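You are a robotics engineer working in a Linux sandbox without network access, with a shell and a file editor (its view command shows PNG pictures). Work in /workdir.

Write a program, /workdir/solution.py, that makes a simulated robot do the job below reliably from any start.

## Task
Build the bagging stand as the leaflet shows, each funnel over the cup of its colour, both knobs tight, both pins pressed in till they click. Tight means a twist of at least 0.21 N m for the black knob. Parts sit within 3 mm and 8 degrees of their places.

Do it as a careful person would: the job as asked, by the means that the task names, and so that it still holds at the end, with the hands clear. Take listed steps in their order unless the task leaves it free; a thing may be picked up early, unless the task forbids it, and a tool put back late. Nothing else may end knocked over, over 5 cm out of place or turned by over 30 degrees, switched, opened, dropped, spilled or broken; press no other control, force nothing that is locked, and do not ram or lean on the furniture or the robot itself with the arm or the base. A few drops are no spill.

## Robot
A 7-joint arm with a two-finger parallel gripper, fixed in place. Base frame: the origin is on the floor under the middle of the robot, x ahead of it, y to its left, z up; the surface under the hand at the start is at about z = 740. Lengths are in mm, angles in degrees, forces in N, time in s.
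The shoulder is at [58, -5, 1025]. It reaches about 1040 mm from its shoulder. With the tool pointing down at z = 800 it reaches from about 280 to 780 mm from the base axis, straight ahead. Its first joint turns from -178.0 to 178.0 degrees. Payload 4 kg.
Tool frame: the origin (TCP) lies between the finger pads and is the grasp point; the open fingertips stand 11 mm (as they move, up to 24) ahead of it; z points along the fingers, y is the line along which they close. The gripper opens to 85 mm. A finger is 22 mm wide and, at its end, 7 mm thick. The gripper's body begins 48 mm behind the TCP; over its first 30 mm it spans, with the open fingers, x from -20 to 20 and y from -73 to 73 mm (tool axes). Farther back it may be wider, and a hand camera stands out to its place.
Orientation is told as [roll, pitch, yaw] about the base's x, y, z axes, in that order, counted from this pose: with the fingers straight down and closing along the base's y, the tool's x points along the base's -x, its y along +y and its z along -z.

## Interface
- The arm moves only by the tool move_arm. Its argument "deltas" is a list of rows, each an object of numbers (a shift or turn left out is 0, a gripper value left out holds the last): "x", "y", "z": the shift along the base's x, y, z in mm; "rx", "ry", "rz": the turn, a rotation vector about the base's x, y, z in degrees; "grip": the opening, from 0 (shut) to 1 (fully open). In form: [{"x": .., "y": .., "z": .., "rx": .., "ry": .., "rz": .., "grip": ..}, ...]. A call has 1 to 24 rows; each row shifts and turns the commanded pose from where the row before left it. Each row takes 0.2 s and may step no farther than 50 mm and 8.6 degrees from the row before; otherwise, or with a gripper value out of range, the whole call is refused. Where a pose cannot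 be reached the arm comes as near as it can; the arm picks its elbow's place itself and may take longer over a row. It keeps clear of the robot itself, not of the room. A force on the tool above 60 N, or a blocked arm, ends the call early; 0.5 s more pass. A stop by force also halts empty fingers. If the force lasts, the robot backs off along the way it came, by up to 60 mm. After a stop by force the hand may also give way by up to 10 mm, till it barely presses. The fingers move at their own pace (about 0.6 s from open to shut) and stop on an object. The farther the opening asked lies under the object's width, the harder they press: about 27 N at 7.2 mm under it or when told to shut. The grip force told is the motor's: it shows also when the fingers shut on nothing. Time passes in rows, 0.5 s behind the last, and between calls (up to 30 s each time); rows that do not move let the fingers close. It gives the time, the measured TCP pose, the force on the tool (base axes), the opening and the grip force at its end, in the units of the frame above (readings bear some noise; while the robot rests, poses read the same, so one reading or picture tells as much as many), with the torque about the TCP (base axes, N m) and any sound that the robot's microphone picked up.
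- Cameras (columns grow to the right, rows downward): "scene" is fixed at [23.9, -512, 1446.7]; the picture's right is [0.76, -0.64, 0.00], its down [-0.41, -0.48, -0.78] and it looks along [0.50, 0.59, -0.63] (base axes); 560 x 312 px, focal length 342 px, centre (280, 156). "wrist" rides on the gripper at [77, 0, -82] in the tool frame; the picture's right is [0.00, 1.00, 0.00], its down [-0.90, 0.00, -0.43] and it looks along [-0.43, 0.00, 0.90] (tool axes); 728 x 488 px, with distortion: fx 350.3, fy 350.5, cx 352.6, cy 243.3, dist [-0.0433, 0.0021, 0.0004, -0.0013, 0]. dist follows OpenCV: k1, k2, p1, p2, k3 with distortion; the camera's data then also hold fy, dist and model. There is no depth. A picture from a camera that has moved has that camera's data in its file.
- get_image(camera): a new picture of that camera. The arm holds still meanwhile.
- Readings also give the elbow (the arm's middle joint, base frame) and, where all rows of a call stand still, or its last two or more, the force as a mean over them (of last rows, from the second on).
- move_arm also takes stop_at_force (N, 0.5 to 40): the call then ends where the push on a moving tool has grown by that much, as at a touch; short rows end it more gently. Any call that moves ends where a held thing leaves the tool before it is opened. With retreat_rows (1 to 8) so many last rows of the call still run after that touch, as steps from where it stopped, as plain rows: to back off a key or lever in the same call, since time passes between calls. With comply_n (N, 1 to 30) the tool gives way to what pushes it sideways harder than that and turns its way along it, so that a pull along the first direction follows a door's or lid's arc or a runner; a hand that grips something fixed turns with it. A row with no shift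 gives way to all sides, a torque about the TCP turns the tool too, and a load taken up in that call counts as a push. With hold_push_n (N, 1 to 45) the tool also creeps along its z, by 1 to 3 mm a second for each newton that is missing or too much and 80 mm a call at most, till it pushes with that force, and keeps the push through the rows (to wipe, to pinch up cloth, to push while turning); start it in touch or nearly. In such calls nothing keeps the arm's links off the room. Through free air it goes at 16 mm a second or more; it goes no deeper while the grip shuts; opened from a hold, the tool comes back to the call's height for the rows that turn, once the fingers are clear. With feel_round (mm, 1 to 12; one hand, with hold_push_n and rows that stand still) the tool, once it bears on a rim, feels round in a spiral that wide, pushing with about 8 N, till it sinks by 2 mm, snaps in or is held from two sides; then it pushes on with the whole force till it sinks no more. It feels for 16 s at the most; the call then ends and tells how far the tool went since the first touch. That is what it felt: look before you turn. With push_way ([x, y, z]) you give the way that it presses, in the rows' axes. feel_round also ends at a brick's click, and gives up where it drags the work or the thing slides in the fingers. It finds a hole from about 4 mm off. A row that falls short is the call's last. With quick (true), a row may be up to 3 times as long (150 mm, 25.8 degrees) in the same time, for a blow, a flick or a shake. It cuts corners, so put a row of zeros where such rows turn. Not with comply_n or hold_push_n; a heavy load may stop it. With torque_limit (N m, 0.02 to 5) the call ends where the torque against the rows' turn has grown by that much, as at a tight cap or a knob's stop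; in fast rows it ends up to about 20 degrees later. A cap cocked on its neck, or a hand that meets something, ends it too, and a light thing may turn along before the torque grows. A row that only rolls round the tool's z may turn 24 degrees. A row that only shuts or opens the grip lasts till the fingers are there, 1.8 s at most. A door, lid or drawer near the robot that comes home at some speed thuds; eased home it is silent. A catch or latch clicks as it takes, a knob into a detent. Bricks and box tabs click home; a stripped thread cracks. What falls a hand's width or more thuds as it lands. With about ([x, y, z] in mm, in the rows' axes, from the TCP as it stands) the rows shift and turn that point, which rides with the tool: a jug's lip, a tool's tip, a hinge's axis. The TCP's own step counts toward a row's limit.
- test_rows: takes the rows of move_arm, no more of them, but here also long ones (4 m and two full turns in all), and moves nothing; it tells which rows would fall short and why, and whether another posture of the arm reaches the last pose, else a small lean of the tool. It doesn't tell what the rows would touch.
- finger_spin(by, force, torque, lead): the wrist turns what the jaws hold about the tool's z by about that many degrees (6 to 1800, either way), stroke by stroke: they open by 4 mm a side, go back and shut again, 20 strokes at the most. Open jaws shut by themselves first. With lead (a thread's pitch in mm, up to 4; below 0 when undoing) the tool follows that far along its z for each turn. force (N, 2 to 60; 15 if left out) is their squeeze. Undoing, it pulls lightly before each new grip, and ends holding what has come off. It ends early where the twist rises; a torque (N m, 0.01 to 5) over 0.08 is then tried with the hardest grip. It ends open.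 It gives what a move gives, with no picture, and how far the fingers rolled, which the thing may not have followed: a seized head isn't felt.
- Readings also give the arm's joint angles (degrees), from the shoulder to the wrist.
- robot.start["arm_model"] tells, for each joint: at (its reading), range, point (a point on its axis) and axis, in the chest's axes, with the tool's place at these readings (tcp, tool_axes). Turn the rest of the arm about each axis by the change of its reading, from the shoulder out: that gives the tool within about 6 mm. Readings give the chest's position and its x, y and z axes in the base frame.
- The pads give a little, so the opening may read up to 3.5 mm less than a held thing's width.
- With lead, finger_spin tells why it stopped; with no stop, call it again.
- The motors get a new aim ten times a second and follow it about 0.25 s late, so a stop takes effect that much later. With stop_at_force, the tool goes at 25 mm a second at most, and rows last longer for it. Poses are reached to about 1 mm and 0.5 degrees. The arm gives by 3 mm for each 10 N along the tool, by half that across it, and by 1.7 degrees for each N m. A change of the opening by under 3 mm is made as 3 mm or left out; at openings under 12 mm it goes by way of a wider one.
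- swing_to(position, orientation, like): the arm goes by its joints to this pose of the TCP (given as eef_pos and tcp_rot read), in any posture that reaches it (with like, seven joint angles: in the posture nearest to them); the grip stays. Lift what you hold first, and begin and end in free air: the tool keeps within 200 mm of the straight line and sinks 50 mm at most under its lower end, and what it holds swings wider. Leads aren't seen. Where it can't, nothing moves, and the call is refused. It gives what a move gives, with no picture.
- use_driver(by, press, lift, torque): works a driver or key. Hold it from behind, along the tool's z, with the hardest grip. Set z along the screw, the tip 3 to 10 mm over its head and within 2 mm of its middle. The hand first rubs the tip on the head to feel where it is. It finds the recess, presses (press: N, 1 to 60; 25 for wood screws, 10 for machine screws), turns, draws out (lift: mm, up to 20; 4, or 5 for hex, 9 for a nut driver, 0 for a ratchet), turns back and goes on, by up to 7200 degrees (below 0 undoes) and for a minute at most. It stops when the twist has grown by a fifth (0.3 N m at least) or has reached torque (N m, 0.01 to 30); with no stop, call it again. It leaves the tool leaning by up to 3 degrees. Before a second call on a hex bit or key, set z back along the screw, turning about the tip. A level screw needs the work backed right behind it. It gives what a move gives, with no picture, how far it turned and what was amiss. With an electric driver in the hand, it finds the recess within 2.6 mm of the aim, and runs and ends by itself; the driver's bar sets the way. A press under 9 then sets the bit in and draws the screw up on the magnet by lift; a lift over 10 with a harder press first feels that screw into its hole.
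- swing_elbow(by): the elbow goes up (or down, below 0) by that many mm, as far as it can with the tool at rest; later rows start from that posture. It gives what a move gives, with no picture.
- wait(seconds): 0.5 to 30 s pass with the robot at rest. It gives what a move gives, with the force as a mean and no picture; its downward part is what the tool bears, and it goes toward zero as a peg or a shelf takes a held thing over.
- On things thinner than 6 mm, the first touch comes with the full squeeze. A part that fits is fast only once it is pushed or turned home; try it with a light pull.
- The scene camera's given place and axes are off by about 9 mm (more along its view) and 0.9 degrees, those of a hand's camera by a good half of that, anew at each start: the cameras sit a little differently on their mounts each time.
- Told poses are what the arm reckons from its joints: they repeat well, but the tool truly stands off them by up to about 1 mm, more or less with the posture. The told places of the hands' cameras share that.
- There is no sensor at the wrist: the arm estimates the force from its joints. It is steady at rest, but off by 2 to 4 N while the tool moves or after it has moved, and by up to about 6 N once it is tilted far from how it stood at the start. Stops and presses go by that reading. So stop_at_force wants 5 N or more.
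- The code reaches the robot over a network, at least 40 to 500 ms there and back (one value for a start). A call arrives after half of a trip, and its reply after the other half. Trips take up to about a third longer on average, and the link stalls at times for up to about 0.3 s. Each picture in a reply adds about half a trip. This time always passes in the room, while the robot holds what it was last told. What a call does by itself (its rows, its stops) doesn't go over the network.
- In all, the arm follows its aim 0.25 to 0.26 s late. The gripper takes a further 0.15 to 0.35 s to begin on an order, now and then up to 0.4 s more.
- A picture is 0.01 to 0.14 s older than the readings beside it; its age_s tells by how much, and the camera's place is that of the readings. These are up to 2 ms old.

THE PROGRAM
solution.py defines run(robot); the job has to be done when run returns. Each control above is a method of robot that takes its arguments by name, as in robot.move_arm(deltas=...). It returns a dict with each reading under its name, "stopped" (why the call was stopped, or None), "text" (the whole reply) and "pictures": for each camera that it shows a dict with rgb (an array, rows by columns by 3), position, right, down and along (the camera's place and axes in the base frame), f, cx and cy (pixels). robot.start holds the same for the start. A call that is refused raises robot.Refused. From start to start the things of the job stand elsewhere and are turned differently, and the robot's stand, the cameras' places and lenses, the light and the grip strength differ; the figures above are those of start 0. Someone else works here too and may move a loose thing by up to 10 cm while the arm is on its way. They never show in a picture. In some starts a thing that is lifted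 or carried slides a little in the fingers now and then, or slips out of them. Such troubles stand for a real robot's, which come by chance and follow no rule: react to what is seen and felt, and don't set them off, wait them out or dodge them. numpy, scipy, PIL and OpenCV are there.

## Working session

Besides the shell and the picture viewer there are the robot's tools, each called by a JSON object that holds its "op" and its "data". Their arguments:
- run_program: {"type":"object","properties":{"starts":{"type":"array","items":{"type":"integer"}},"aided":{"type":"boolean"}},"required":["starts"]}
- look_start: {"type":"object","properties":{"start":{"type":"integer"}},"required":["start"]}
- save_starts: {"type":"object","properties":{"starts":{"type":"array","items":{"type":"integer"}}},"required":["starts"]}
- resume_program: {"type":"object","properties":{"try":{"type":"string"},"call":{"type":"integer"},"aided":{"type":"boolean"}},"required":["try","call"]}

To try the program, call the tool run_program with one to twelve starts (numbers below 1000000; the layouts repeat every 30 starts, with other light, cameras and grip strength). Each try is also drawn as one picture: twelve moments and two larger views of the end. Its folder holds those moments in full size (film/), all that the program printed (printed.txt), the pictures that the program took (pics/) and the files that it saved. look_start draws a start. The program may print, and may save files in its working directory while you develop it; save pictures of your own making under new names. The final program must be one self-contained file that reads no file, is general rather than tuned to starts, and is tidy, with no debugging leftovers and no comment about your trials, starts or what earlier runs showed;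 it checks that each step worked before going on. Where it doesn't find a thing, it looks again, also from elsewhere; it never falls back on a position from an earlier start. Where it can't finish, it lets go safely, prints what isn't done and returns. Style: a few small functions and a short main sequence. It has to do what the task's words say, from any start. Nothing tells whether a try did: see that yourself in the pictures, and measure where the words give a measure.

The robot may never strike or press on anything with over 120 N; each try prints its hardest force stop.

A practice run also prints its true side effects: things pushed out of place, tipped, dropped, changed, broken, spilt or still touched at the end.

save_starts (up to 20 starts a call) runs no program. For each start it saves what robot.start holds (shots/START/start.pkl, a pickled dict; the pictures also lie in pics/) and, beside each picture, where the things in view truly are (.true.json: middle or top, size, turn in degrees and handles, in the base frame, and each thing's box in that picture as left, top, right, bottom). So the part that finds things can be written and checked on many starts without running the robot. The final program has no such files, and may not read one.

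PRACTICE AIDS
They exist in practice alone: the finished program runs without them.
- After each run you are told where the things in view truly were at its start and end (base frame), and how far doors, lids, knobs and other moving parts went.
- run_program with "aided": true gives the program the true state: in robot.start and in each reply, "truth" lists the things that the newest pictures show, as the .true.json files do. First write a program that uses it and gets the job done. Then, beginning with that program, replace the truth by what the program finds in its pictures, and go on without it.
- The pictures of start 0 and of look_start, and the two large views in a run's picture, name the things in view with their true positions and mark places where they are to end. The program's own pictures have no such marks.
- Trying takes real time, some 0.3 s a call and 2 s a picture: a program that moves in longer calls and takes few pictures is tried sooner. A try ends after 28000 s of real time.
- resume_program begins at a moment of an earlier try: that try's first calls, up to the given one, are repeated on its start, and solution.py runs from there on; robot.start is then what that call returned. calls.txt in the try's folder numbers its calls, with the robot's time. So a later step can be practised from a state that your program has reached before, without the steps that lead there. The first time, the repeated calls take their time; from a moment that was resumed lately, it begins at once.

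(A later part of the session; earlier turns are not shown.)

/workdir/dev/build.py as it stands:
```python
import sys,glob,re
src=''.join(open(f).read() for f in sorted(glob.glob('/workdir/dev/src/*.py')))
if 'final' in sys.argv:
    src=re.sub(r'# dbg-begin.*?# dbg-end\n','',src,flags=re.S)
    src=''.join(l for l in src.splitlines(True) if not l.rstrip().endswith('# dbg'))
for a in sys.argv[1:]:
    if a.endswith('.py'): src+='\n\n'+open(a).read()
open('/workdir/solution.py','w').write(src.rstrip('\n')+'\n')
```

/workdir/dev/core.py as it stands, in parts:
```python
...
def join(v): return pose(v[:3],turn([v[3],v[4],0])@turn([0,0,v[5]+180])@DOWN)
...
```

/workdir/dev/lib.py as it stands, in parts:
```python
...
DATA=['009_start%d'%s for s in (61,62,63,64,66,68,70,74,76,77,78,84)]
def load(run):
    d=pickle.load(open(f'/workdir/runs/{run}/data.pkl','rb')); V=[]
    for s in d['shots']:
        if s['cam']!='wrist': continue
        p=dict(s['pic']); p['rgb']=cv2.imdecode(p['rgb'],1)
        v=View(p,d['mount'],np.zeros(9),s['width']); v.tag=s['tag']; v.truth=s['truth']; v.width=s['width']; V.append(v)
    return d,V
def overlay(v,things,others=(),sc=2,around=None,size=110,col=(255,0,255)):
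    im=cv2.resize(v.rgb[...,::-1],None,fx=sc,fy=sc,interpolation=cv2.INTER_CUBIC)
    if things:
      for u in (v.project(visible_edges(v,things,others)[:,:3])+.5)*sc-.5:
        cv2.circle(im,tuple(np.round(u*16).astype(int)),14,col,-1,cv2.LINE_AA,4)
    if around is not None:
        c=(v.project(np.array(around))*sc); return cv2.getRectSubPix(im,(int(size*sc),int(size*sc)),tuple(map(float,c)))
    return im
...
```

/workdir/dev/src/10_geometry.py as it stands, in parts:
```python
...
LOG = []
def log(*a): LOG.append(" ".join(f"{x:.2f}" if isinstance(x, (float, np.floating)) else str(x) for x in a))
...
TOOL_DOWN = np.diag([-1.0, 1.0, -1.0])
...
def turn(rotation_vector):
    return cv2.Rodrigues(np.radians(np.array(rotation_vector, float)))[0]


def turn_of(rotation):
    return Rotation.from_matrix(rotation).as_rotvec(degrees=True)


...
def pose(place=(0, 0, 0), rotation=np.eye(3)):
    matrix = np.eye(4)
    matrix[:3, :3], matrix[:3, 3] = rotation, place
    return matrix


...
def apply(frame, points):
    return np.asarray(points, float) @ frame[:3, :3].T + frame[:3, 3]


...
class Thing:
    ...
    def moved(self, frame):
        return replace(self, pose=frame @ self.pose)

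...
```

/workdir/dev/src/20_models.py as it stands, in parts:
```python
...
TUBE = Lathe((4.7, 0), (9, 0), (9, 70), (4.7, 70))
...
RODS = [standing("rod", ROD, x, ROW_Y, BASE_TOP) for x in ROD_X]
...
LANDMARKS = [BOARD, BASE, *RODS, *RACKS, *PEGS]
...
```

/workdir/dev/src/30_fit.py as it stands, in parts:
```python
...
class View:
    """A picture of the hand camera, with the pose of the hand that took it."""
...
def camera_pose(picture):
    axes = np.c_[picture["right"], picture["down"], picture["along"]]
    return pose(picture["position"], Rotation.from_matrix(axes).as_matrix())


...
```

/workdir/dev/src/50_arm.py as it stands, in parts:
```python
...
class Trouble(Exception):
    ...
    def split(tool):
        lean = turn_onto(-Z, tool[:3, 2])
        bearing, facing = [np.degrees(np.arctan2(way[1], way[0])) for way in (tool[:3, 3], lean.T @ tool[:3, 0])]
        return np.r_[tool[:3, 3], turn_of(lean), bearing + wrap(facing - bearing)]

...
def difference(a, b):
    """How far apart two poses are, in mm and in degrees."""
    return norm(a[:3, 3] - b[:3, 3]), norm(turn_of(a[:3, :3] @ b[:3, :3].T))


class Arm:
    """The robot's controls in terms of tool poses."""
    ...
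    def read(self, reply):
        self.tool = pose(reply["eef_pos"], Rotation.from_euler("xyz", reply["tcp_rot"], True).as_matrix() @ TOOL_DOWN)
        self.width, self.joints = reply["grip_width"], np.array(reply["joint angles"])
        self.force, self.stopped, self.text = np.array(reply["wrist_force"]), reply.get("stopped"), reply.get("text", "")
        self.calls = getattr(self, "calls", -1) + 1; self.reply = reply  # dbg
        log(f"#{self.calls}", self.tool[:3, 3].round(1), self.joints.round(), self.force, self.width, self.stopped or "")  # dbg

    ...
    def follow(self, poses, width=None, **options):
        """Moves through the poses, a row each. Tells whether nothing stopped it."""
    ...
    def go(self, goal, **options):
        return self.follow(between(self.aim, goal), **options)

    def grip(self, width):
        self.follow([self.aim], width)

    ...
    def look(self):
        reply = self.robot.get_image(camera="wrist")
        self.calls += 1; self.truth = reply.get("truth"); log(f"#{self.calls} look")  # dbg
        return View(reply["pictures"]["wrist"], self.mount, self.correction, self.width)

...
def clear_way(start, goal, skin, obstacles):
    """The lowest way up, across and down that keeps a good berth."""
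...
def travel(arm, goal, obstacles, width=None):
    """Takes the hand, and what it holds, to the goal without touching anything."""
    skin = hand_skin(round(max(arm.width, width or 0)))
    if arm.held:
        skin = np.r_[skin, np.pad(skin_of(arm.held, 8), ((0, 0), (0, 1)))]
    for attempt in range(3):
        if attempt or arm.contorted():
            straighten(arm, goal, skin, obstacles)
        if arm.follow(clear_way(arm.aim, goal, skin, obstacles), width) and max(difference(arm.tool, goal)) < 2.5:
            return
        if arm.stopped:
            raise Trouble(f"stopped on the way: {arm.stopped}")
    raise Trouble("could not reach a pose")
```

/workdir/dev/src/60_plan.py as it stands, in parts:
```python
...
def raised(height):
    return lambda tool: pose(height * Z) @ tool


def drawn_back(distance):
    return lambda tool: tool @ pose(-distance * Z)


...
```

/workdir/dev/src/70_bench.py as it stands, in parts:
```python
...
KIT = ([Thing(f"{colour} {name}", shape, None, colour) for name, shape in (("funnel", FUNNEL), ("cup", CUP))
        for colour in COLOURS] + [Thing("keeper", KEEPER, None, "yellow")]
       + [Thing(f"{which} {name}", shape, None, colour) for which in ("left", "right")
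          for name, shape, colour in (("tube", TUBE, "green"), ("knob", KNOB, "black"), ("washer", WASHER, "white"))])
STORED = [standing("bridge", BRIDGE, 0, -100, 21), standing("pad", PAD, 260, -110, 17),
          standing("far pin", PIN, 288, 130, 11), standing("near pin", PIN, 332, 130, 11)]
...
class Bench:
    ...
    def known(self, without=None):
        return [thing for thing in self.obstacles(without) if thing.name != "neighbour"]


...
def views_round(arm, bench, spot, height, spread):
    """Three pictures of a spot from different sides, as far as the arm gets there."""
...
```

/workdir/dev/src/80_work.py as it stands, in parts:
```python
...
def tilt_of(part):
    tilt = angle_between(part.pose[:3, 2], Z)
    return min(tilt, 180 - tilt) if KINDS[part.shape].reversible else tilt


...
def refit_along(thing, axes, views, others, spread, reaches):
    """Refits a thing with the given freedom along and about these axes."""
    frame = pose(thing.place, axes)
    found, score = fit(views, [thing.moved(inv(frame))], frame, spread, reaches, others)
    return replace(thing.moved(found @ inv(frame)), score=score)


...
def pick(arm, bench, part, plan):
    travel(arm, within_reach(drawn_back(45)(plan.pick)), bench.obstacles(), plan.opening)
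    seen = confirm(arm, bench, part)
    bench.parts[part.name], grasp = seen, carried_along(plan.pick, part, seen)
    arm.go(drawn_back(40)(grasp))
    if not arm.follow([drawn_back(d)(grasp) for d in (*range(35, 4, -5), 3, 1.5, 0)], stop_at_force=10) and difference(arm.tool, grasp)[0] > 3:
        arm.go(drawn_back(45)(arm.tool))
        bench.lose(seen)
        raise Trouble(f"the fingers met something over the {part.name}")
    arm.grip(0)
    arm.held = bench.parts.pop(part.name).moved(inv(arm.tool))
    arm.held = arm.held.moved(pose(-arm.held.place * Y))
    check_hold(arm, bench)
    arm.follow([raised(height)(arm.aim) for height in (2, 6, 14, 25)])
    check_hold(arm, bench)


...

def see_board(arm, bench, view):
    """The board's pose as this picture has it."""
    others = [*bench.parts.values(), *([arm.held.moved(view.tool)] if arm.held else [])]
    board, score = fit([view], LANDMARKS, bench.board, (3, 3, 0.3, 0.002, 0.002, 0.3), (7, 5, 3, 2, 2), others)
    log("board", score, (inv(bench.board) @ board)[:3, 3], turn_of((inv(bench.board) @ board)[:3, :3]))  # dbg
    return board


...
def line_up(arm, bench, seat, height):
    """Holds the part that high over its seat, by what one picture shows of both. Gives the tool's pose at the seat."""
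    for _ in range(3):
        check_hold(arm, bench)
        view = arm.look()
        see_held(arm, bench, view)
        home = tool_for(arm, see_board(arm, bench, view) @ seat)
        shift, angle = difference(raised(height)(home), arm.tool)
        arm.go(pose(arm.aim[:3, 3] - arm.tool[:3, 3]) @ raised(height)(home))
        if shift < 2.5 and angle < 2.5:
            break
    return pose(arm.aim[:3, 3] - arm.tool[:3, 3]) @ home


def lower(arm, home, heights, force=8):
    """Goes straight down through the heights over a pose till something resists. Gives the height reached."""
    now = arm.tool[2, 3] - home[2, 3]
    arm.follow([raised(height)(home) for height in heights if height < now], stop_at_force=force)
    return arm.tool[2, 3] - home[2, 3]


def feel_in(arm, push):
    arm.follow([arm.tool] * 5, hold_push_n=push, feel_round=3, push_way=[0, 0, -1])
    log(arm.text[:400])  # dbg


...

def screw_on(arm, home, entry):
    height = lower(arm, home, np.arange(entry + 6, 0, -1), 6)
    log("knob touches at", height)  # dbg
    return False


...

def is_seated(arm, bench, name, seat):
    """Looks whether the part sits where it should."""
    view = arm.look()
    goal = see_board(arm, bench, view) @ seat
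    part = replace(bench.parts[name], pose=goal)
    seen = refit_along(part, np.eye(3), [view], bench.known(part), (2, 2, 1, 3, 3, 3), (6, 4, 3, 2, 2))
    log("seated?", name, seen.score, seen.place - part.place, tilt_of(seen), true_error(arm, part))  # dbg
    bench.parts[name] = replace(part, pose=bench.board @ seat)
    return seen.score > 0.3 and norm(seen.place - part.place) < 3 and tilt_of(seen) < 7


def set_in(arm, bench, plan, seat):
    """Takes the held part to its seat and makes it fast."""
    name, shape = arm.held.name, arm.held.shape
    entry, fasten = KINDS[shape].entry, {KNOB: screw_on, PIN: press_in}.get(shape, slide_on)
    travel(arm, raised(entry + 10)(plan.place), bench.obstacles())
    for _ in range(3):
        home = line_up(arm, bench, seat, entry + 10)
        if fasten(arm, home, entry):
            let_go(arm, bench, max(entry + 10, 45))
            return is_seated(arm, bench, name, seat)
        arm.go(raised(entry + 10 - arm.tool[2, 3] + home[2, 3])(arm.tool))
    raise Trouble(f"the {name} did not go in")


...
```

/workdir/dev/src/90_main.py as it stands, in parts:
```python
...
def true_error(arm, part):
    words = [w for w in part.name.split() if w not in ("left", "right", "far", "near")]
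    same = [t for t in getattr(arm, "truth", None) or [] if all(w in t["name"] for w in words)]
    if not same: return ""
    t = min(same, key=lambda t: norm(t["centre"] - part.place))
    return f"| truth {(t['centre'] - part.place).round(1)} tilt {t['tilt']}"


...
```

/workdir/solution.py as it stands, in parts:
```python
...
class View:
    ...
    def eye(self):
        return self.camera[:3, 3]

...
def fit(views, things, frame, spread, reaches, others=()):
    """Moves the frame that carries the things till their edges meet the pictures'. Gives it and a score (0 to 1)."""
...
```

```bash
cd /workdir && cat > /tmp/x1.py <<'E'
def err(goal): return np.r_[arm.tool[:3,3]-goal[:3,3],turn_of(arm.tool[:3,:3]@goal[:3,:3].T)]
for spot,yaw in (((557,254,960),200),((557,6,960),150),((480,130,960),90)):
    g=pose(spot,turn(yaw*Z)@TOOL_DOWN)
    arm.go(raised(60)(g)); arm.go(g); log('arr',err(g))
    for h in (-6,-6.5,-7,-7.5,-8,-8.5):
        if h<-6: arm.aim=pose([*arm.tool[:2,3],arm.aim[2,3]],arm.tool[:3,:3])
        arm.go(raised(h)(g)); log('e',h,err(raised(h)(g)))
    arm.follow([raised(h)(g) for h in range(-9,-13,-1)],stop_at_force=8); log('e',err(raised(-12)(g)))
    arm.follow([raised(h)(g) for h in range(-13,-40,-4)],stop_at_force=8); log('e',err(raised(-37)(g)))
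E
cat > /tmp/x1m.py <<'E'
def run(robot):
    arm=Arm(robot)
    exec(open('/tmp/x1.py').read(),{**globals(),'arm':arm})
    open("log.txt", "w").write("\n".join(LOG) + "\n")
E
cp /tmp/x1.py dev/x1.py; sed -i 's#/tmp/x1.py#/workdir/dev/x1.py#' /tmp/x1m.py; python dev/build.py /tmp/x1m.py
```

```text
(no output)
```

{"op": "run_program", "data": {"starts": [0], "aided": true}}

```text
start 0: the program ran to its end; ended at 37 s after 31 calls; force stops 0; side effects: none; picture: runs/013_start0/film.png
truly, at the start (base frame, mm): funnel bridge middle [360.0, 130.0, 765.0], turned -90.0 degrees; blue catch cup middle [490.0, 335.0, 777.0], turned -90.0 degrees; blue stand funnel middle [563.0, 393.0, 780.0], turned -172.0 degrees; yellow catch cup middle [664.0, 466.0, 766.0], turned 96.0 degrees; yellow stand funnel middle [342.0, 490.0, 779.0], turned -107.0 degrees; red catch cup middle [333.0, 374.0, 775.0], turned -36.0 degrees; red stand funnel middle [524.0, 514.0, 770.0], turned 106.0 degrees; spacer tube middle [629.0, -36.0, 775.0], turned -55.0 degrees; thick washer middle [530.0, -60.0, 753.0], turned -90.0 degrees; spacer tube middle [633.0, 92.0, 775.0], turned -81.0 degrees; thick washer middle [681.0, -155.0, 744.0], turned 74.0 degrees; bag pad middle [350.0, -130.0, 762.0], turned -90.0 degrees; brass keeper bar middle [424.0, -165.0, 755.0], turned -27.0 degrees; black knob middle [772.0, -169.0, 749.0], turned 175.0 degrees; black knob middle [289.0, -170.0, 750.0], turned -117.0 degrees; bag pin middle [590.0, -158.0, 777.0], turned -90.0 degrees
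truly, at the end (base frame, mm): funnel bridge middle [360.0, 130.0, 765.0], turned -90.0 degrees; blue catch cup middle [490.0, 335.0, 777.0], turned -90.0 degrees; blue stand funnel middle [563.0, 393.0, 780.0], turned -172.0 degrees; yellow catch cup middle [664.0, 466.0, 766.0], turned 96.0 degrees; yellow stand funnel middle [342.0, 490.0, 779.0], turned -107.0 degrees; red catch cup middle [333.0, 374.0, 775.0], turned -36.0 degrees; red stand funnel middle [524.0, 514.0, 770.0], turned 106.0 degrees; spacer tube middle [629.0, -36.0, 775.0], turned -55.0 degrees; thick washer middle [530.0, -60.0, 753.0], turned -90.0 degrees; spacer tube middle [633.0, 92.0, 775.0], turned -81.0 degrees; thick washer middle [681.0, -155.0, 744.0], turned 74.0 degrees; bag pad middle [350.0, -130.0, 762.0], turned -90.0 degrees; brass keeper bar middle [424.0, -165.0, 755.0], turned -27.0 degrees; black knob middle [772.0, -169.0, 749.0], turned 175.0 degrees; black knob middle [289.0, -170.0, 750.0], turned -117.0 degrees; stand base middle [515.0, 130.0, 806.0], turned -90.0 degrees
```

```bash
cd /workdir && grep -v '^#' runs/013_start0/log.txt
```

```text
arr [-0.5 -0.7 -0.5  0.   0.  -0.1]
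e -6 [-0.7  -0.9  -1.4   0.06  0.13 -0.  ]
e -6.50 [ 0.1  -0.1  -0.4   0.09  0.03  0.  ]
e -7 [-0.1  -0.2  -1.1   0.09  0.03  0.  ]
e -7.50 [-0.3  -0.1  -0.8  -0.31 -0.32 -0.  ]
e -8 [ 0.4  -0.5  -0.9   0.09  0.03  0.  ]
e -8.50 [-0.3   0.2  -0.4   0.09  0.03  0.  ]
e [-0.4   0.3  -0.7   0.06  0.13 -0.  ]
e [-0.3   0.8  -1.2  -0.03  0.09  0.  ]
arr [ 0.1   0.7  -0.8   0.05  0.09  0.2 ]
e -6 [ 0.    1.1  -0.9   0.05  0.09  0.2 ]
e -6.50 [ 0.1 -0.7  0.1  0.   0.  -0.3]
e -7 [ 0.1  1.1 -0.5  0.   0.   0.2]
e -7.50 [ 0.1 -0.4  0.   0.   0.   0.2]
e -8 [ 0.1  -0.4  -0.7   0.05  0.09 -0.3 ]
e -8.50 [-0.3  -0.2  -0.3   0.05  0.09  0.2 ]
e [-0.3  -0.3  -0.8  -0.04  0.14  0.2 ]
e [-0.4   0.8  -0.5  -0.04  0.14  0.2 ]
arr [-0.2 -0.3 -0.5  0.1  0.   0.1]
e -6 [-0.2  0.1 -0.4  0.1  0.   0.1]
e -6.50 [ 0.   0.1 -0.9  0.1  0.   0.1]
e -7 [ 0.   0.1 -0.4  0.1  0.   0.1]
e -7.50 [-0.1 -0.6 -0.8 -0.3 -0.1 -0.3]
e -8 [ 0.5  0.6 -0.8 -0.1  0.2  0.1]
e -8.50 [-0.1 -0.2 -0.8 -0.1  0.2  0.1]
e [-0.1  0.  -1.1 -0.1  0.2  0.1]
e [-0.2 -0.1 -0.9 -0.1  0.2  0.1]
```

```bash
cd /workdir && python - <<'E'
p='dev/src/50_arm.py'; s=open(p).read()
s=s.replace('''    def grip(self, width):''','''    def trim(self, goal):
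        """Moves to the goal in free air, and once more if the measured pose falls short of it."""
        self.go(goal)
        shift, angle = difference(self.tool, goal)
        if 1.2 < shift < 10 or 0.5 < angle < 5:
            self.aim = self.tool
            self.go(goal)

    def grip(self, width):''')
s=s.replace('''        if arm.follow(clear_way(arm.aim, goal, skin, obstacles), width) and max(difference(arm.tool, goal)) < 2.5:
            return
''','''        if arm.follow(clear_way(arm.aim, goal, skin, obstacles), width):
            return
''')
open(p,'w').write(s)
p='dev/src/80_work.py'; s=open(p).read()
s=s.replace("    arm.go(drawn_back(40)(grasp))\n","    arm.trim(drawn_back(40)(grasp))\n")
s=s.replace('''        arm.go(pose(arm.aim[:3, 3] - arm.tool[:3, 3]) @ raised(height)(home))
        if shift < 2.5 and angle < 2.5:
            break
    return pose(arm.aim[:3, 3] - arm.tool[:3, 3]) @ home
''','''        arm.trim(raised(height)(home))
        if shift < 2.5 and angle < 2.5:
            break
    return home
''')
a=s.index('def feel_in'); b=s.index('def screw_on')
s=s[:a]+'''def feel_in(arm, home, push):
    """Feels round for the opening. Gives the pose at the seat, shifted to where the hand has come."""
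    arm.follow([arm.aim] * 5, hold_push_n=push, feel_round=3, push_way=[0, 0, -1])
    arm.aim = arm.tool
    log(arm.text[arm.text.find("the tool went"):][:300])  # dbg
    return pose((arm.tool[:3, 3] - home[:3, 3]) * (1, 1, 0)) @ home


def slide_on(arm, home, entry):
    """Lowers a loose-fitting part onto its seat. Tells whether it got there."""
    heights = sorted({*range(entry - 4, entry + 4), *range(3, entry, 4), *range(-3, 3)}, reverse=True)
    for _ in range(3):
        height = lower(arm, home, heights)
        log("lowered to", height)  # dbg
        if height < 2.5:
            return True
        home = feel_in(arm, home, 10)
        if arm.tool[2, 3] - home[2, 3] > height - 2:
            break
    return False


'''+s[b:]
a=s.index('def is_seated'); b=s.index('def set_in')
s=s[:a]+'''def is_seated(arm, bench, name, seat):
    """Looks whether the part sits where it should: from where the hand is and, in doubt, from other sides."""
    def shows_in(views):
        part = replace(bench.parts[name], pose=see_board(arm, bench, views) @ seat)
        seen = refit_along(part, np.eye(3), views, bench.known(part), (1, 1, 0.5, 0.4, 0.4, 0.4), (4, 3, 2, 2))
        log("seated?", name, seen.score, seen.place - part.place, tilt_of(seen), true_error(arm, part))  # dbg
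        return seen.score > 0.42 and norm(seen.place - part.place) < 2.8 and tilt_of(seen) < 6

    bench.parts[name] = replace(bench.parts[name], pose=bench.board @ seat)
    return shows_in([arm.look()]) or shows_in(views_round(arm, bench, bench.parts[name].place, 200, 90))


'''+s[b:]
s=s.replace('''def see_board(arm, bench, view):
    """The board's pose as this picture has it."""
    others = [*bench.parts.values(), *([arm.held.moved(view.tool)] if arm.held else [])]
    board, score = fit([view], LANDMARKS''','''def see_board(arm, bench, views):
    """The board's pose as these pictures have it."""
    others = [*bench.parts.values(), *([arm.held.moved(arm.tool)] if arm.held else [])]
    board, score = fit(views, LANDMARKS''').replace("see_board(arm, bench, view) @ seat)\n        shift","see_board(arm, bench, [view]) @ seat)\n        shift")
open(p,'w').write(s)
E
echo "dict(stop=8)" > options.txt && python dev/build.py
```

```text
(no output)
```

{"op": "run_program", "data": {"starts": [0], "aided": true}}

```text
start 0: the program ran to its end; ended at 318 s after 173 calls; force stops 0; side effects: none; picture: runs/014_start0/film.png
truly, at the start (base frame, mm): funnel bridge middle [360.0, 130.0, 765.0], turned -90.0 degrees; blue catch cup middle [490.0, 335.0, 777.0], turned -90.0 degrees; blue stand funnel middle [563.0, 393.0, 780.0], turned -172.0 degrees; yellow catch cup middle [664.0, 466.0, 766.0], turned 96.0 degrees; yellow stand funnel middle [342.0, 490.0, 779.0], turned -107.0 degrees; red catch cup middle [333.0, 374.0, 775.0], turned -36.0 degrees; red stand funnel middle [524.0, 514.0, 770.0], turned 106.0 degrees; spacer tube middle [629.0, -36.0, 775.0], turned -55.0 degrees; thick washer middle [530.0, -60.0, 753.0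], turned -90.0 degrees; spacer tube middle [633.0, 92.0, 775.0], turned -81.0 degrees; thick washer middle [681.0, -155.0, 744.0], turned 74.0 degrees; bag pad middle [350.0, -130.0, 762.0], turned -90.0 degrees; brass keeper bar middle [424.0, -165.0, 755.0], turned -27.0 degrees; black knob middle [772.0, -169.0, 749.0], turned 175.0 degrees; black knob middle [289.0, -170.0, 750.0], turned -117.0 degrees; bag pin middle [590.0, -158.0, 777.0], turned -90.0 degrees
truly, at the end (base frame, mm): funnel bridge middle [557.0, 130.0, 839.0], turned -90.0 degrees; blue catch cup middle [557.0, 201.0, 779.0], turned -60.0 degrees; blue stand funnel middle [563.0, 393.0, 780.0], turned -172.0 degrees; yellow catch cup middle [557.0, 129.0, 779.0], turned 67.0 degrees; yellow stand funnel middle [342.0, 490.0, 779.0], turned -107.0 degrees; red catch cup middle [557.0, 58.0, 779.0], turned -31.0 degrees; red stand funnel middle [524.0, 514.0, 770.0], turned 106.0 degrees; spacer tube middle [557.0, 6.0, 800.0], turned -45.0 degrees; thick washer middle [557.0, 6.0, 847.0], turned -15.0 degrees; spacer tube middle [557.0, 254.0, 800.0], turned -61.0 degrees; bag pad middle [350.0, -130.0, 762.0], turned -90.0 degrees; brass keeper bar middle [424.0, -165.0, 755.0], turned -27.0 degrees; black knob middle [772.0, -169.0, 749.0], turned 175.0 degrees; black knob middle [289.0, -170.0, 750.0], turned -117.0 degrees; bag pin middle [590.0, -158.0, 777.0], turned -90.0 degrees; bag pin middle [590.0, -202.0, 777.0], turned -90.0 degrees
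```

```bash
cd /workdir && grep -v '^#' runs/014_start0/log.txt | cut -c1-200 | tail -n +16
```

```text
right washer 0.52 [190.1   69.9   13.16] 1.07
=== state0 at call 29 time 38.00 real 73
plan blue cup True 0.04 57 leans 0.64 0.00
confirm blue cup 0.76 [-1.47 -0.9   0.09] 0.76 | truth [2.1 2.7 1.6] tilt 0
held 0.58 [ 1.38  0.03 -1.57] [ 0.22  0.13 -0.  ] | truth [0.1 3.5 1.1] tilt 1
board 0.60 [ 1.14 -0.24  0.79] [-0.    0.   -0.23]
lowered to 10.14
the tool went since the first touch: [-0.4, 0.6, -10.6]
chest position: [0.1, 0.2, 1024.9]
chest axes: [[1.0, 0.0, 0.0], [0.0, 1.0, 0.0], [0.0, 0.0, 1.0]]
stopped in row 5: it sank and bears again, or is held from two sides; the commanded pose is now the measured one
lowered to -0.56
board 0.64 [0.79 0.38 1.07] [-0.    0.   -0.21]
seated? blue cup 0.71 [-0.44 -0.98 -0.64] 0.33 | truth [0.1 1.6 0.3] tilt 0
=== state1 at call 45 time 93.00 real 130
inspected 0.47 [-334.22  204.88   21.71] 1.70
plan yellow cup True 0.78 57 leans 13.30 12.00
confirm yellow cup 0.55 [-0.95  0.19  0.18] 1.28 | truth [1.  3.  5.5] tilt 0
held 0.77 [ 2.76 -0.15 -3.8 ] [ 0.05 -1.88  0.09] | truth [1.1 3.3 0.7] tilt 2
board 0.74 [ 1.4  -0.73  1.35] [-0.    0.   -0.02]
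held 0.77 [ 0.12 -0.01 -0.17] [ 0.03 -0.06  0.08] | truth [1.4 3.4 1. ] tilt 0
board 0.72 [ 0.99 -0.53  1.41] [0.   0.   0.01]
lowered to 9.13
the tool went since the first touch: [-0.6, 0.0, -9.9]
chest position: [0.1, 0.2, 1024.9]
chest axes: [[1.0, 0.0, 0.0], [0.0, 1.0, 0.0], [0.0, 0.0, 1.0]]
stopped in row 5: it sank and bears again, or is held from two sides; the commanded pose is now the measured one
lowered to -1.17
board 0.68 [ 1.16 -0.65  0.94] [ 0.    0.   -0.03]
seated? yellow cup 0.76 [-0.43 -0.88 -0.81] 0.31 | truth [1.4 1.6 0.4] tilt 0
=== state2 at call 68 time 121.70 real 169
plan red cup True 0.08 57 leans 0.00 0.00
confirm red cup 0.72 [-0.11 -1.29 -0.14] 0.51 | truth [0.9 3.2 1.5] tilt 0
held 0.74 [ 1.38 -0.22 -0.33] [-0.03  0.47  0.  ] | truth [-0.2  4.3  1. ] tilt 1
board 0.67 [1.16 0.81 1.27] [-0.   -0.   -0.02]
lowered to 9.09
the tool went since the first touch: [-1.4, 0.3, -10.6]
chest position: [0.1, 0.2, 1024.9]
chest axes: [[1.0, 0.0, 0.0], [0.0, 1.0, 0.0], [0.0, 0.0, 1.0]]
stopped in row 5: it sank and bears again, or is held from two sides; the commanded pose is now the measured one
lowered to -1.41
board 0.71 [0.91 0.49 1.42] [-0.    0.   -0.06]
seated? red cup 0.69 [-0.42 -0.93 -0.91] 0.61 | truth [ 0.3  2.4 -0.1] tilt 0
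=== state3 at call 83 time 145.00 real 208
plan left tube True 0.73 34 leans 0.00 0.00
confirm left tube 0.68 [-0.64 -1.56 -0.04] 0.35 | truth [0.9 2.4 0.2] tilt 0
held 0.71 [ 0.27 -0.06  0.58] [-0.1   0.65 -0.  ] | truth [1.4 3.9 0.9] tilt 1
board 0.73 [ 0.89 -0.2   0.31] [-0.    0.   -0.06]
lowered to 99.62
the tool went since the first touch: [-1.7, 2.7, -80.0]
chest position: [0.1, 0.2, 1024.9]
chest axes: [[1.0, 0.0, 0.0], [0.0, 1.0, 0.0], [0.0, 0.0, 1.0]]
lowered to 0.92
board 0.72 [0.52 0.01 0.65] [-0.    0.   -0.05]
seated? left tube 0.72 [-0.94 -0.39 -0.11] 0.29 | truth [0.7 2.  1.7] tilt 0
=== state4 at call 98 time 178.20 real 277
plan right tube True 0.73 34 leans 0.42 0.00
confirm right tube 0.85 [-1.87 -1.6   0.  ] 0.63 | truth [2.5 2.5 1.6] tilt 0
held 0.78 [ 1.13 -0.16 -0.43] [-0.02  1.4   0.  ] | truth [2.2 2.2 0.8] tilt 1
board 0.75 [ 0.38 -0.35  0.69] [ 0.    0.   -0.09]
lowered to 98.82
the tool went since the first touch: [0.0, 2.0, -80.0]
chest position: [0.1, 0.2, 1024.9]
chest axes: [[1.0, 0.0, 0.0], [0.0, 1.0, 0.0], [0.0, 0.0, 1.0]]
lowered to 0.32
board 0.76 [ 0.35 -0.42  0.91] [ 0.    0.   -0.07]
seated? right tube 0.82 [-0.94 -0.46 -0.17] 0.21 | truth [1.3 1.9 1.5] tilt 0
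=== state5 at call 114 time 211.60 real 350
plan bridge True 0.48 64 leans 0.00 0.00
confirm bridge 0.65 [ 1.   -1.58  0.12] 0.20 | truth [-0.2  3.1  1.3] tilt 0
held 0.53 [ 0.43 -0.05  0.01] [ 0.01  0.66 -0.33] | truth [-1.3  4.3  1.7] tilt 0
board 0.73 [0.61 0.06 0.47] [ 0.   0.  -0.1]
lowered to 0.32
board 0.76 [0.58 0.87 0.73] [-0.   0.  -0.1]
seated? bridge 0.60 [ 0.39 -0.36  1.17] 0.36 | truth [-0.1  2.2  1.6] tilt 0
=== state6 at call 127 time 232.70 real 387
plan left washer True 0.21 38 leans 0.00 0.00
confirm left washer 0.75 [-1.13  1.01 -0.03] 0.03 | truth [ 1.6 -0.4  1.4] tilt 0
held 0.67 [-2.46 -0.21  0.39] [ 0.   -0.55 -0.  ] | truth [1.8 3.5 1.8] tilt 0
board 0.68 [ 1.02 -0.67  0.22] [-0.    0.   -0.12]
lowered to 20.04
the tool went since the first touch: [-0.3, 0.3, -19.1]
chest position: [0.1, 0.2, 1024.9]
chest axes: [[1.0, 0.0, 0.0], [0.0, 1.0, 0.0], [0.0, 0.0, 1.0]]
stopped in row 5: it sank and bears again, or is held from two sides; the commanded pose is now the measured one
lowered to 0.14
board 0.67 [ 1.06 -0.26  0.46] [-0.    0.   -0.09]
seated? left washer 0.78 [-0.27 -1.28  0.25] 0.07 | truth [0.9 2.6 1.9] tilt 0
=== state7 at call 144 time 263.30 real 448
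inspected 0.72 [191.05  68.99  14.48] 3.02
plan right washer True 0.13 38 leans 0.00 0.00
confirm right washer 0.59 [ 0.16  0.87 -0.06] 0.06 | truth [ 1.5  1.6 -2.5] tilt 0
held 0.57 [-0.85 -0.    0.35] [-0.    0.39  0.  ] | truth [ 0.1  3.1 -2.9] tilt 0
board 0.76 [ 0.59 -0.89  0.88] [ 0.    0.   -0.08]
lowered to 3.69
the tool went since the first touch: [0.4, 1.1, -0.5]
chest position: [0.1, 0.2, 1024.9]
chest axes: [[1.0, 0.0001, 0.0], [-0.0001, 1.0, 0.0], [0.0, 0.0, 1.0]]
stopped in row 5: it sank and bears again, or is held from two sides; the commanded pose is now the measured one
held 0.72 [-3.99 -0.37  5.43] [ 0.   -2.27 -0.  ] | truth [4.7 2.8 3.5] tilt 1
board 0.78 [ 0.72 -0.66  0.89] [ 0.    0.   -0.08]
held 0.69 [ 0.13 -0.01 -0.17] [ 0.   -0.22  0.  ] | truth [4.2 2.3 3.5] tilt 3
board 0.76 [ 0.77 -0.41  0.56] [ 0.   -0.   -0.07]
lowered to 18.28
the tool went since the first touch: [-1.3, 3.5, -20.5]
chest position: [0.1, 0.2, 1024.9]
chest axes: [[1.0, 0.0, 0.0], [0.0, 1.0, 0.0], [0.0, 0.0, 1.0]]
stopped in row 5: it sank and bears again, or is held from two sides; the commanded pose is now the measured one
lowered to -2.62
board 0.76 [ 0.53 -0.41  0.87] [ 0.    0.   -0.08]
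seated? right washer 0.78 [-0.72 -0.07  0.26] 0.10 | truth [1.3 2.1 1.5] tilt 0
=== state8 at call 173 time 317.70 real 656
```

```bash
cd /workdir && head -45 runs/014_start0/log.txt | grep -v '^#' | head -5; ls runs/014_start0/pics | head -8; ls runs/014_start0/pics | wc -l; cat runs/014_start0/pics/$(ls runs/014_start0/pics | grep 'wrist.json' | sed -n 20p); sed -n 30,42p runs/014_start0/calls.txt | cut -c1-150; sed -n '/=== state3/,/=== state4/p' runs/014_start0/log.txt | cut -c1-150
```

```text
board 0.55
cal scores 0.68 0.80
calibrated [459.24 128.53 738.63] [ -0.    -0.   -89.98] [  3.57   1.12 -11.22   0.25  -0.06  -0.17   0.29   0.99   0.92] leaflet 0.63
blue funnel 0.60 [-262.7   103.2    39.75] 4.83
yellow funnel 0.78 [-360.29 -117.78   37.5 ] 0.26
000_scene.json
000_scene.png
000_wrist.json
000_wrist.png
004_wrist.json
004_wrist.png
007_wrist.json
007_wrist.png
98
{"position": [684.6, 477.7, 976.1], "right": [0.5746, -0.8184, -0.0012], "down": [-0.8125, -0.5706, 0.1193], "along": [-0.0983, -0.0676, -0.9929], "f": 350.3, "cx": 352.6, "cy": 243.3, "fy": 350.5, "dist": [-0.0433, 0.0021, 0.0004, -0.0013, 0], "model": "radial", "age_s": 0.101}30 71.9 s move_arm
31 71.9 s get_image
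32 72.7 s move_arm
33 73.5 s move_arm
34 76.1 s move_arm
35 77.8 s move_arm
36 79.1 s move_arm
37 82.2 s move_arm
38 82.2 s get_image
39 83.1 s move_arm
40 85.8 s move_arm
41 88.9 s move_arm
42 90.0 s move_arm
=== state3 at call 83 time 145.00 real 208
plan left tube True 0.73 34 leans 0.00 0.00
#84 [633.2  90.7 852.8] [ 8. 47. -2. 72.  1. 61. -0.] [-1.9 -0.2  0.9] 34.00 
#85 look
confirm left tube 0.68 [-0.64 -1.56 -0.04] 0.35 | truth [0.9 2.4 0.2] tilt 0
#86 [632.5  88.5 847. ] [ 8. 47. -2. 73.  1. 60.  0.] [-0.8  0.1  0.2] 34.00 
#87 [632.4  88.6 807.1] [ 8. 50. -2. 75.  2. 55.  0.] [-1.3 -0.7  1.1] 34.00 
#88 [632.4  88.6 807.2] [ 8. 50. -2. 75.  2. 55.  0.] [-0.7 -0.6  1.5] 18.00 
#89 [632.5  89.8 832.4] [ 8. 48. -2. 74.  2. 58.  0.] [-1.2 -0.3  1. ] 18.00 
#90 [556.8 252.1 939.5] [23. 39. -7. 71.  5. 71. -0.] [-2.3 -0.7 -0.6] 18.00 
#91 look
held 0.71 [ 0.27 -0.06  0.58] [-0.1   0.65 -0.  ] | truth [1.4 3.9 0.9] tilt 1
board 0.73 [ 0.89 -0.2   0.31] [-0.    0.   -0.06]
#92 [556.3 251.6 939.9] [23. 39. -7. 70.  5. 72. -0.] [-0.5  0.4  0.1] 18.00 
#93 [556.7 250.8 930.5] [23. 40. -7. 71.  5. 70. -0.] [-0.7  0.7  1.8] 18.00 stopped in row 9: the force on the tool changed by as much as was asked; 
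lowered to 99.62
#94 [555.  253.7 850.6] [24. 44. -6. 79.  6. 57. -2.] [-0.9  0.2  0.5] 18.00 
the tool went since the first touch: [-1.7, 2.7, -80.0]
chest position: [0.1, 0.2, 1024.9]
chest axes: [[1.0, 0.0, 0.0], [0.0, 1.0, 0.0], [0.0, 0.0, 1.0]]
#95 [555.3 253.9 831.8] [24. 46. -7. 79.  6. 56. -2.] [-3.1 -0.5  6.8] 18.00 
lowered to 0.92
#96 [555.  253.8 831.8] [24. 46. -6. 79.  6. 56. -2.] [-1.6  0.3  0.6] 26.80 
#97 [555.5 253.4 936.4] [23. 39. -7. 71.  5. 71. -1.] [-1.4 -0.9  0. ] 26.80 
#98 look
board 0.72 [0.52 0.01 0.65] [-0.    0.   -0.05]
seated? left tube 0.72 [-0.94 -0.39 -0.11] 0.29 | truth [0.7 2.  1.7] tilt 0
=== state4 at call 98 time 178.20 real 277
```

```bash
cd /workdir && cat >> dev/lib.py <<'E'
import json
def state(run,n):
    d=pickle.load(open(f'/workdir/runs/{run}/state{n}.pkl','rb')); parts={p.name:p for p in KIT+STORED}
    return d,Bench(d['board'],d['leaflet'],{k:replace(parts[k],pose=p,score=s,checked=c) for k,(p,s,c) in d['parts'].items()})
def pics(run):
    """call number -> picture file"""
    looks=[int(l.split()[0][1:]) for l in open(f'/workdir/runs/{run}/log.txt') if l.rstrip().endswith(' look')]
    files=sorted(_g.glob(f'/workdir/runs/{run}/pics/*_wrist.png'))
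    return dict(zip(looks[::-1],files[::-1]))
def view_of(run,call,d,width=85):
    f=pics(run)[call]; p=json.load(open(f[:-4]+'.json')); p['rgb']=cv2.imread(f)[...,::-1].copy()
    return View(p,d['mount'],d['correction'],width)
E
cat > /tmp/t6.py <<'E'
exec(open('/workdir/dev/lib.py').read())
run='014_start0'; d,b=state(run,3); print(len(pics(run)),pics(run)[91])
v=view_of(run,91,d,18); print(v.tool)
tube=Thing('t',TUBE,pose(v.tool[:3,3]-33*Z))
others=list(b.parts.values())
t=refit_along(tube,np.eye(3),[v],[],(3,3,2,3,3,3),(8,6,4,3,2,2)); print(t.place,t.pose[:3,2],t.score,'bottom',apply(t.pose,(0,0,-35)))
for sp in ((3,3,.3,.002,.002,.3),(3,3,3,1,1,1)):
    B,s=fit([v],LANDMARKS,b.board,sp,(7,5,3,2,2,2),others+[t]); print(B[:3,3],turn_of(B[:3,:3]),s,'rod top',apply(B,(-124,97,123)))
r=refit_along(RODS[0].moved(B),np.eye(3),[v],others+[t],(3,3,.1,.01,.01,.01),(5,3,2,2)); print(r.place,r.score)
cv2.imwrite('/tmp/a.png',overlay(v,[x.moved(B) for x in LANDMARKS]+[t],others))
E
python /tmp/t6.py
```

```text
47 /workdir/runs/014_start0/pics/110_wrist.png
[[  0.87   0.5   -0.   556.57]
 [  0.5   -0.87  -0.   249.05]
 [ -0.01   0.    -1.   939.07]
 [  0.     0.     0.     1.  ]]
[555.98 248.82 905.08] [-0.01 -0.    1.  ] 0.7560450978076582 bottom [556.41 248.9  870.08]
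[459.04 127.63 738.94] [  0.     0.   -90.03] 0.7353478995427841 rod top [556.11 251.57 861.94]
[459.05 127.53 738.84] [  0.1    0.06 -90.05] 0.7460936349165791 rod top [556.11 251.23 862.1 ]
[555.7 251.1 812.6] 0.8347697886557265
```

View /tmp/a.png

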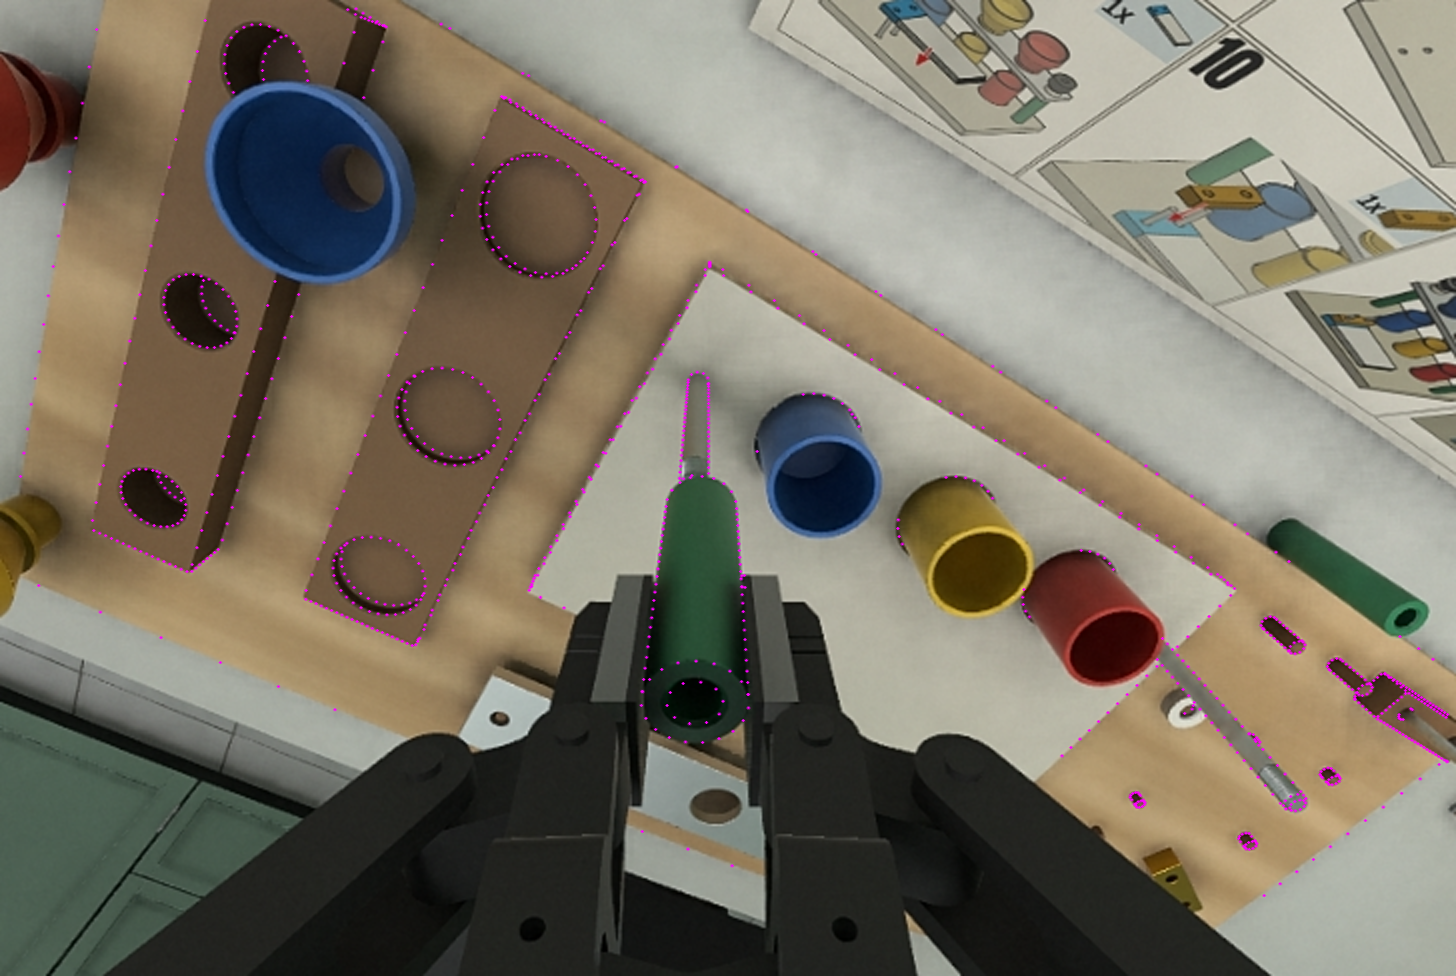

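```bash
cd /workdir && cat > /tmp/t7.py <<'E'
exec(open('/workdir/dev/lib.py').read())
import re
run='014_start0'; d,b=state(run,3); P=pics(run)
L={int(l.split()[0][1:]):l for l in open(f'/workdir/runs/{run}/log.txt') if l.startswith('#')}
for c in sorted(P):
    p=json.load(open(P[c][:-4]+'.json')); t=camera_pose(p)@inv(d['mount'])
    m=re.findall(r'\[([^\]]*)\]',L[c-1])
    if m: 
        e=t[:3,3]-np.array(m[0].split(),float); print(c,e.round(1),m[1].split()[-1],p['age_s'],end=' | ')
print(d['mount'])
E
python /tmp/t7.py
```

```text
3 [-1.6 -3.  -0.3] 3. 0.081 | 5 [-0.6 -2.8  0.6] -87. 0.084 | 7 [-0.8 -3.3  0.4] -74. 0.106 | 9 [-0.8 -2.7 -0. ] -31. 0.104 | 11 [-1.2 -3.   0.2] 12. 0.077 | 13 [-1.1 -3.1  0.1] 54. 0.098 | 15 [-1.4 -2.9 -0.2] 59. 0.104 | 17 [-1.2 -2.8  0.1] 33. 0.091 | 19 [-1.2 -2.9 -0.4] -14. 0.102 | 21 [-1.1 -3.1 -0. ] -48. 0.075 | 23 [-1.5 -2.8  0.1] -56. 0.094 | 25 [-1.4 -3.1 -0.4] -59. 0.082 | 27 [ 0.9 -2.   0.1] 59. 0.075 | 29 [-2.  -1.3 -0.1] -98. 0.09 | 31 [-0.4 -3.   0.1] -14. 0.085 | 38 [ 0.6 -2.4  0.1] 26. 0.103 | 45 [ 0.8 -2.3  0.4] 27. 0.097 | 47 [-0.6 -2.6  0.4] -29. 0.081 | 49 [ 0.5 -3.8  0. ] -8. 0.101 | 51 [ 0.8 -5.  -1.3] 5. 0.087 | 53 [ 0.3 -2.8 -0.2] 4. 0.091 | 59 [-0.3 -3.   0.3] -5. 0.099 | 61 [-0.7 -2.8  0.4] -5. 0.077 | 68 [-0.5 -3.1 -0.1] -5. 0.09 | 70 [ 0.8 -2.5  0.3] -10. 0.103 | 76 [ 0.8 -2.4  0.4] 43. 0.091 | 83 [ 0.5 -2.7  0.2] 43. 0.103 | 85 [-0.6 -3.1  0.3] -0. 0.09 | 91 [-0.2 -3.  -0.4] -0. 0.081 | 98 [ 0.2 -2.7  0.6] -1. 0.085 | 100 [-1.3 -3.2  0.1] -3. 0.096 | 107 [-0.5 -2.9  0.3] -0. 0.098 | 114 [-0.7 -3.2  0.2] -1. 0.087 | 116 [ 1.  -2.   0.2] 46. 0.074 | 122 [ 0.9 -1.7  0.1] 62. 0.08 | 127 [ 1.2 -1.7  0.4] 61. 0.089 | 130 [-2.2 -0.8 -0. ] -74. 0.096 | 136 [-0.2 -2.8 -0.2] -1. 0.094 | 144 [-0.2 -3.3  0.1] -1. 0.095 |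 146 [-1.5 -2.9  0.3] -53. 0.085 | 148 [-1.1 -3.1  0.1] -19. 0.101 | 150 [-1.1 -2.8 -0.8] 0. 0.095 | 152 [-1.9 -1.3  0.3] -67. 0.098 | 158 [-1.  -2.9  0.3] -10. 0.08 | 163 [-0.8 -2.9  0.3] -11. 0.085 | 166 [-0.5 -3.2 -0. ] -10. 0.084 | 173 [-1.  -2.9  0.3] -10. 0.089 | [[  0.    -0.9   -0.43  77.2 ]
 [  1.     0.    -0.    -1.6 ]
 [  0.    -0.43   0.9  -81.  ]
 [  0.     0.     0.     1.  ]]
```

```bash
cd /workdir && cat > /tmp/t8.py <<'E'
exec(open('/workdir/dev/lib.py').read())
d,V=load(DATA[0]); print(d.keys(),d['shots'][1].keys())
for i in range(12):
    d,V=load(DATA[i]); S=[s for s in d['shots'] if s['cam']=='wrist']
    if 'tool' not in S[0]: break
    A=[];y=[];rot=[]
    for s in S:
        T=s['tool']; c=camera_pose(s['pic']); A.append(np.c_[T[:3,:3],np.eye(3)]); y.append(c[:3,3]-T[:3,3])
        rot.append(turn_of(T[:3,:3].T@c[:3,:3]@d['mount'][:3,:3].T))
    A=np.vstack(A);y=np.concatenate(y); x=np.linalg.lstsq(A,y,rcond=None)[0]
    print(i,len(S),x,(A@x-y).reshape(-1,3).std(0),np.mean(rot,0),np.std(rot,0))
E
python /tmp/t8.py
```

```text
dict_keys(['shots', 'B', 'mount', 'log']) dict_keys(['pic', 'cam', 'tag', 'T', 'width', 'joints', 'truth'])
```

```bash
cd /workdir && sed -i "s/'tool' not in/'T' not in/; s/s\['tool'\]/s['T']/" /tmp/t8.py && python /tmp/t8.py
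```

```text
dict_keys(['shots', 'B', 'mount', 'log']) dict_keys(['pic', 'cam', 'tag', 'T', 'width', 'joints', 'truth'])
0 11 [ 76.98   0.01 -80.95  -0.84   1.38   0.04] [0.19 0.17 0.29] [ 0.15 -0.01 -0.03] [0.05 0.05 0.03]
1 10 [ 76.88   0.12 -81.01  -1.21   0.35   0.31] [0.11 0.22 0.28] [-0.07  0.06 -0.04] [0.04 0.05 0.04]
2 10 [ 76.73  -0.04 -81.22   1.4    0.55  -0.05] [0.22 0.35 0.2 ] [ 0.03 -0.17  0.03] [0.08 0.09 0.03]
3 8 [ 77.49   0.57 -81.76  -1.74  -0.54  -0.78] [0.32 0.28 0.19] [ 0.06 -0.07  0.12] [0.06 0.04 0.15]
4 9 [ 76.66   0.07 -80.94   1.01   1.3    0.16] [0.29 0.26 0.26] [ 0.06  0.15 -0.03] [0.05 0.05 0.03]
5 10 [ 76.83   0.03 -81.72  -0.81  -0.03  -0.59] [0.15 0.25 0.24] [-0.26 -0.24 -0.08] [0.06 0.07 0.05]
6 10 [ 77.1    0.17 -81.87   0.6   -1.05  -0.84] [0.24 0.17 0.15] [ 0.16  0.13 -0.03] [0.05 0.05 0.03]
7 11 [ 76.87  -0.11 -81.23   0.9   -0.58   0.13] [0.15 0.14 0.15] [-0.07  0.08 -0.01] [0.04 0.04 0.04]
8 11 [ 76.94  -0.02 -81.03   0.62  -1.41  -0.14] [0.24 0.24 0.35] [ 0.07 -0.17  0.02] [0.08 0.06 0.05]
9 9 [ 76.62   0.12 -80.68   1.29  -0.29   0.46] [0.16 0.22 0.16] [ 0.18  0.01 -0.03] [0.05 0.05 0.04]
10 8 [ 76.81  -0.08 -82.13   0.28   1.38  -0.86] [0.29 0.21 0.24] [-0.05 -0.13 -0.03] [0.05 0.06 0.03]
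11 10 [ 74.36   0.22 -75.97   0.12  -1.1   -1.18] [0.18 0.3  0.16] [ 0.09 -0.12  0.01] [0.11 0.11 0.03]
```

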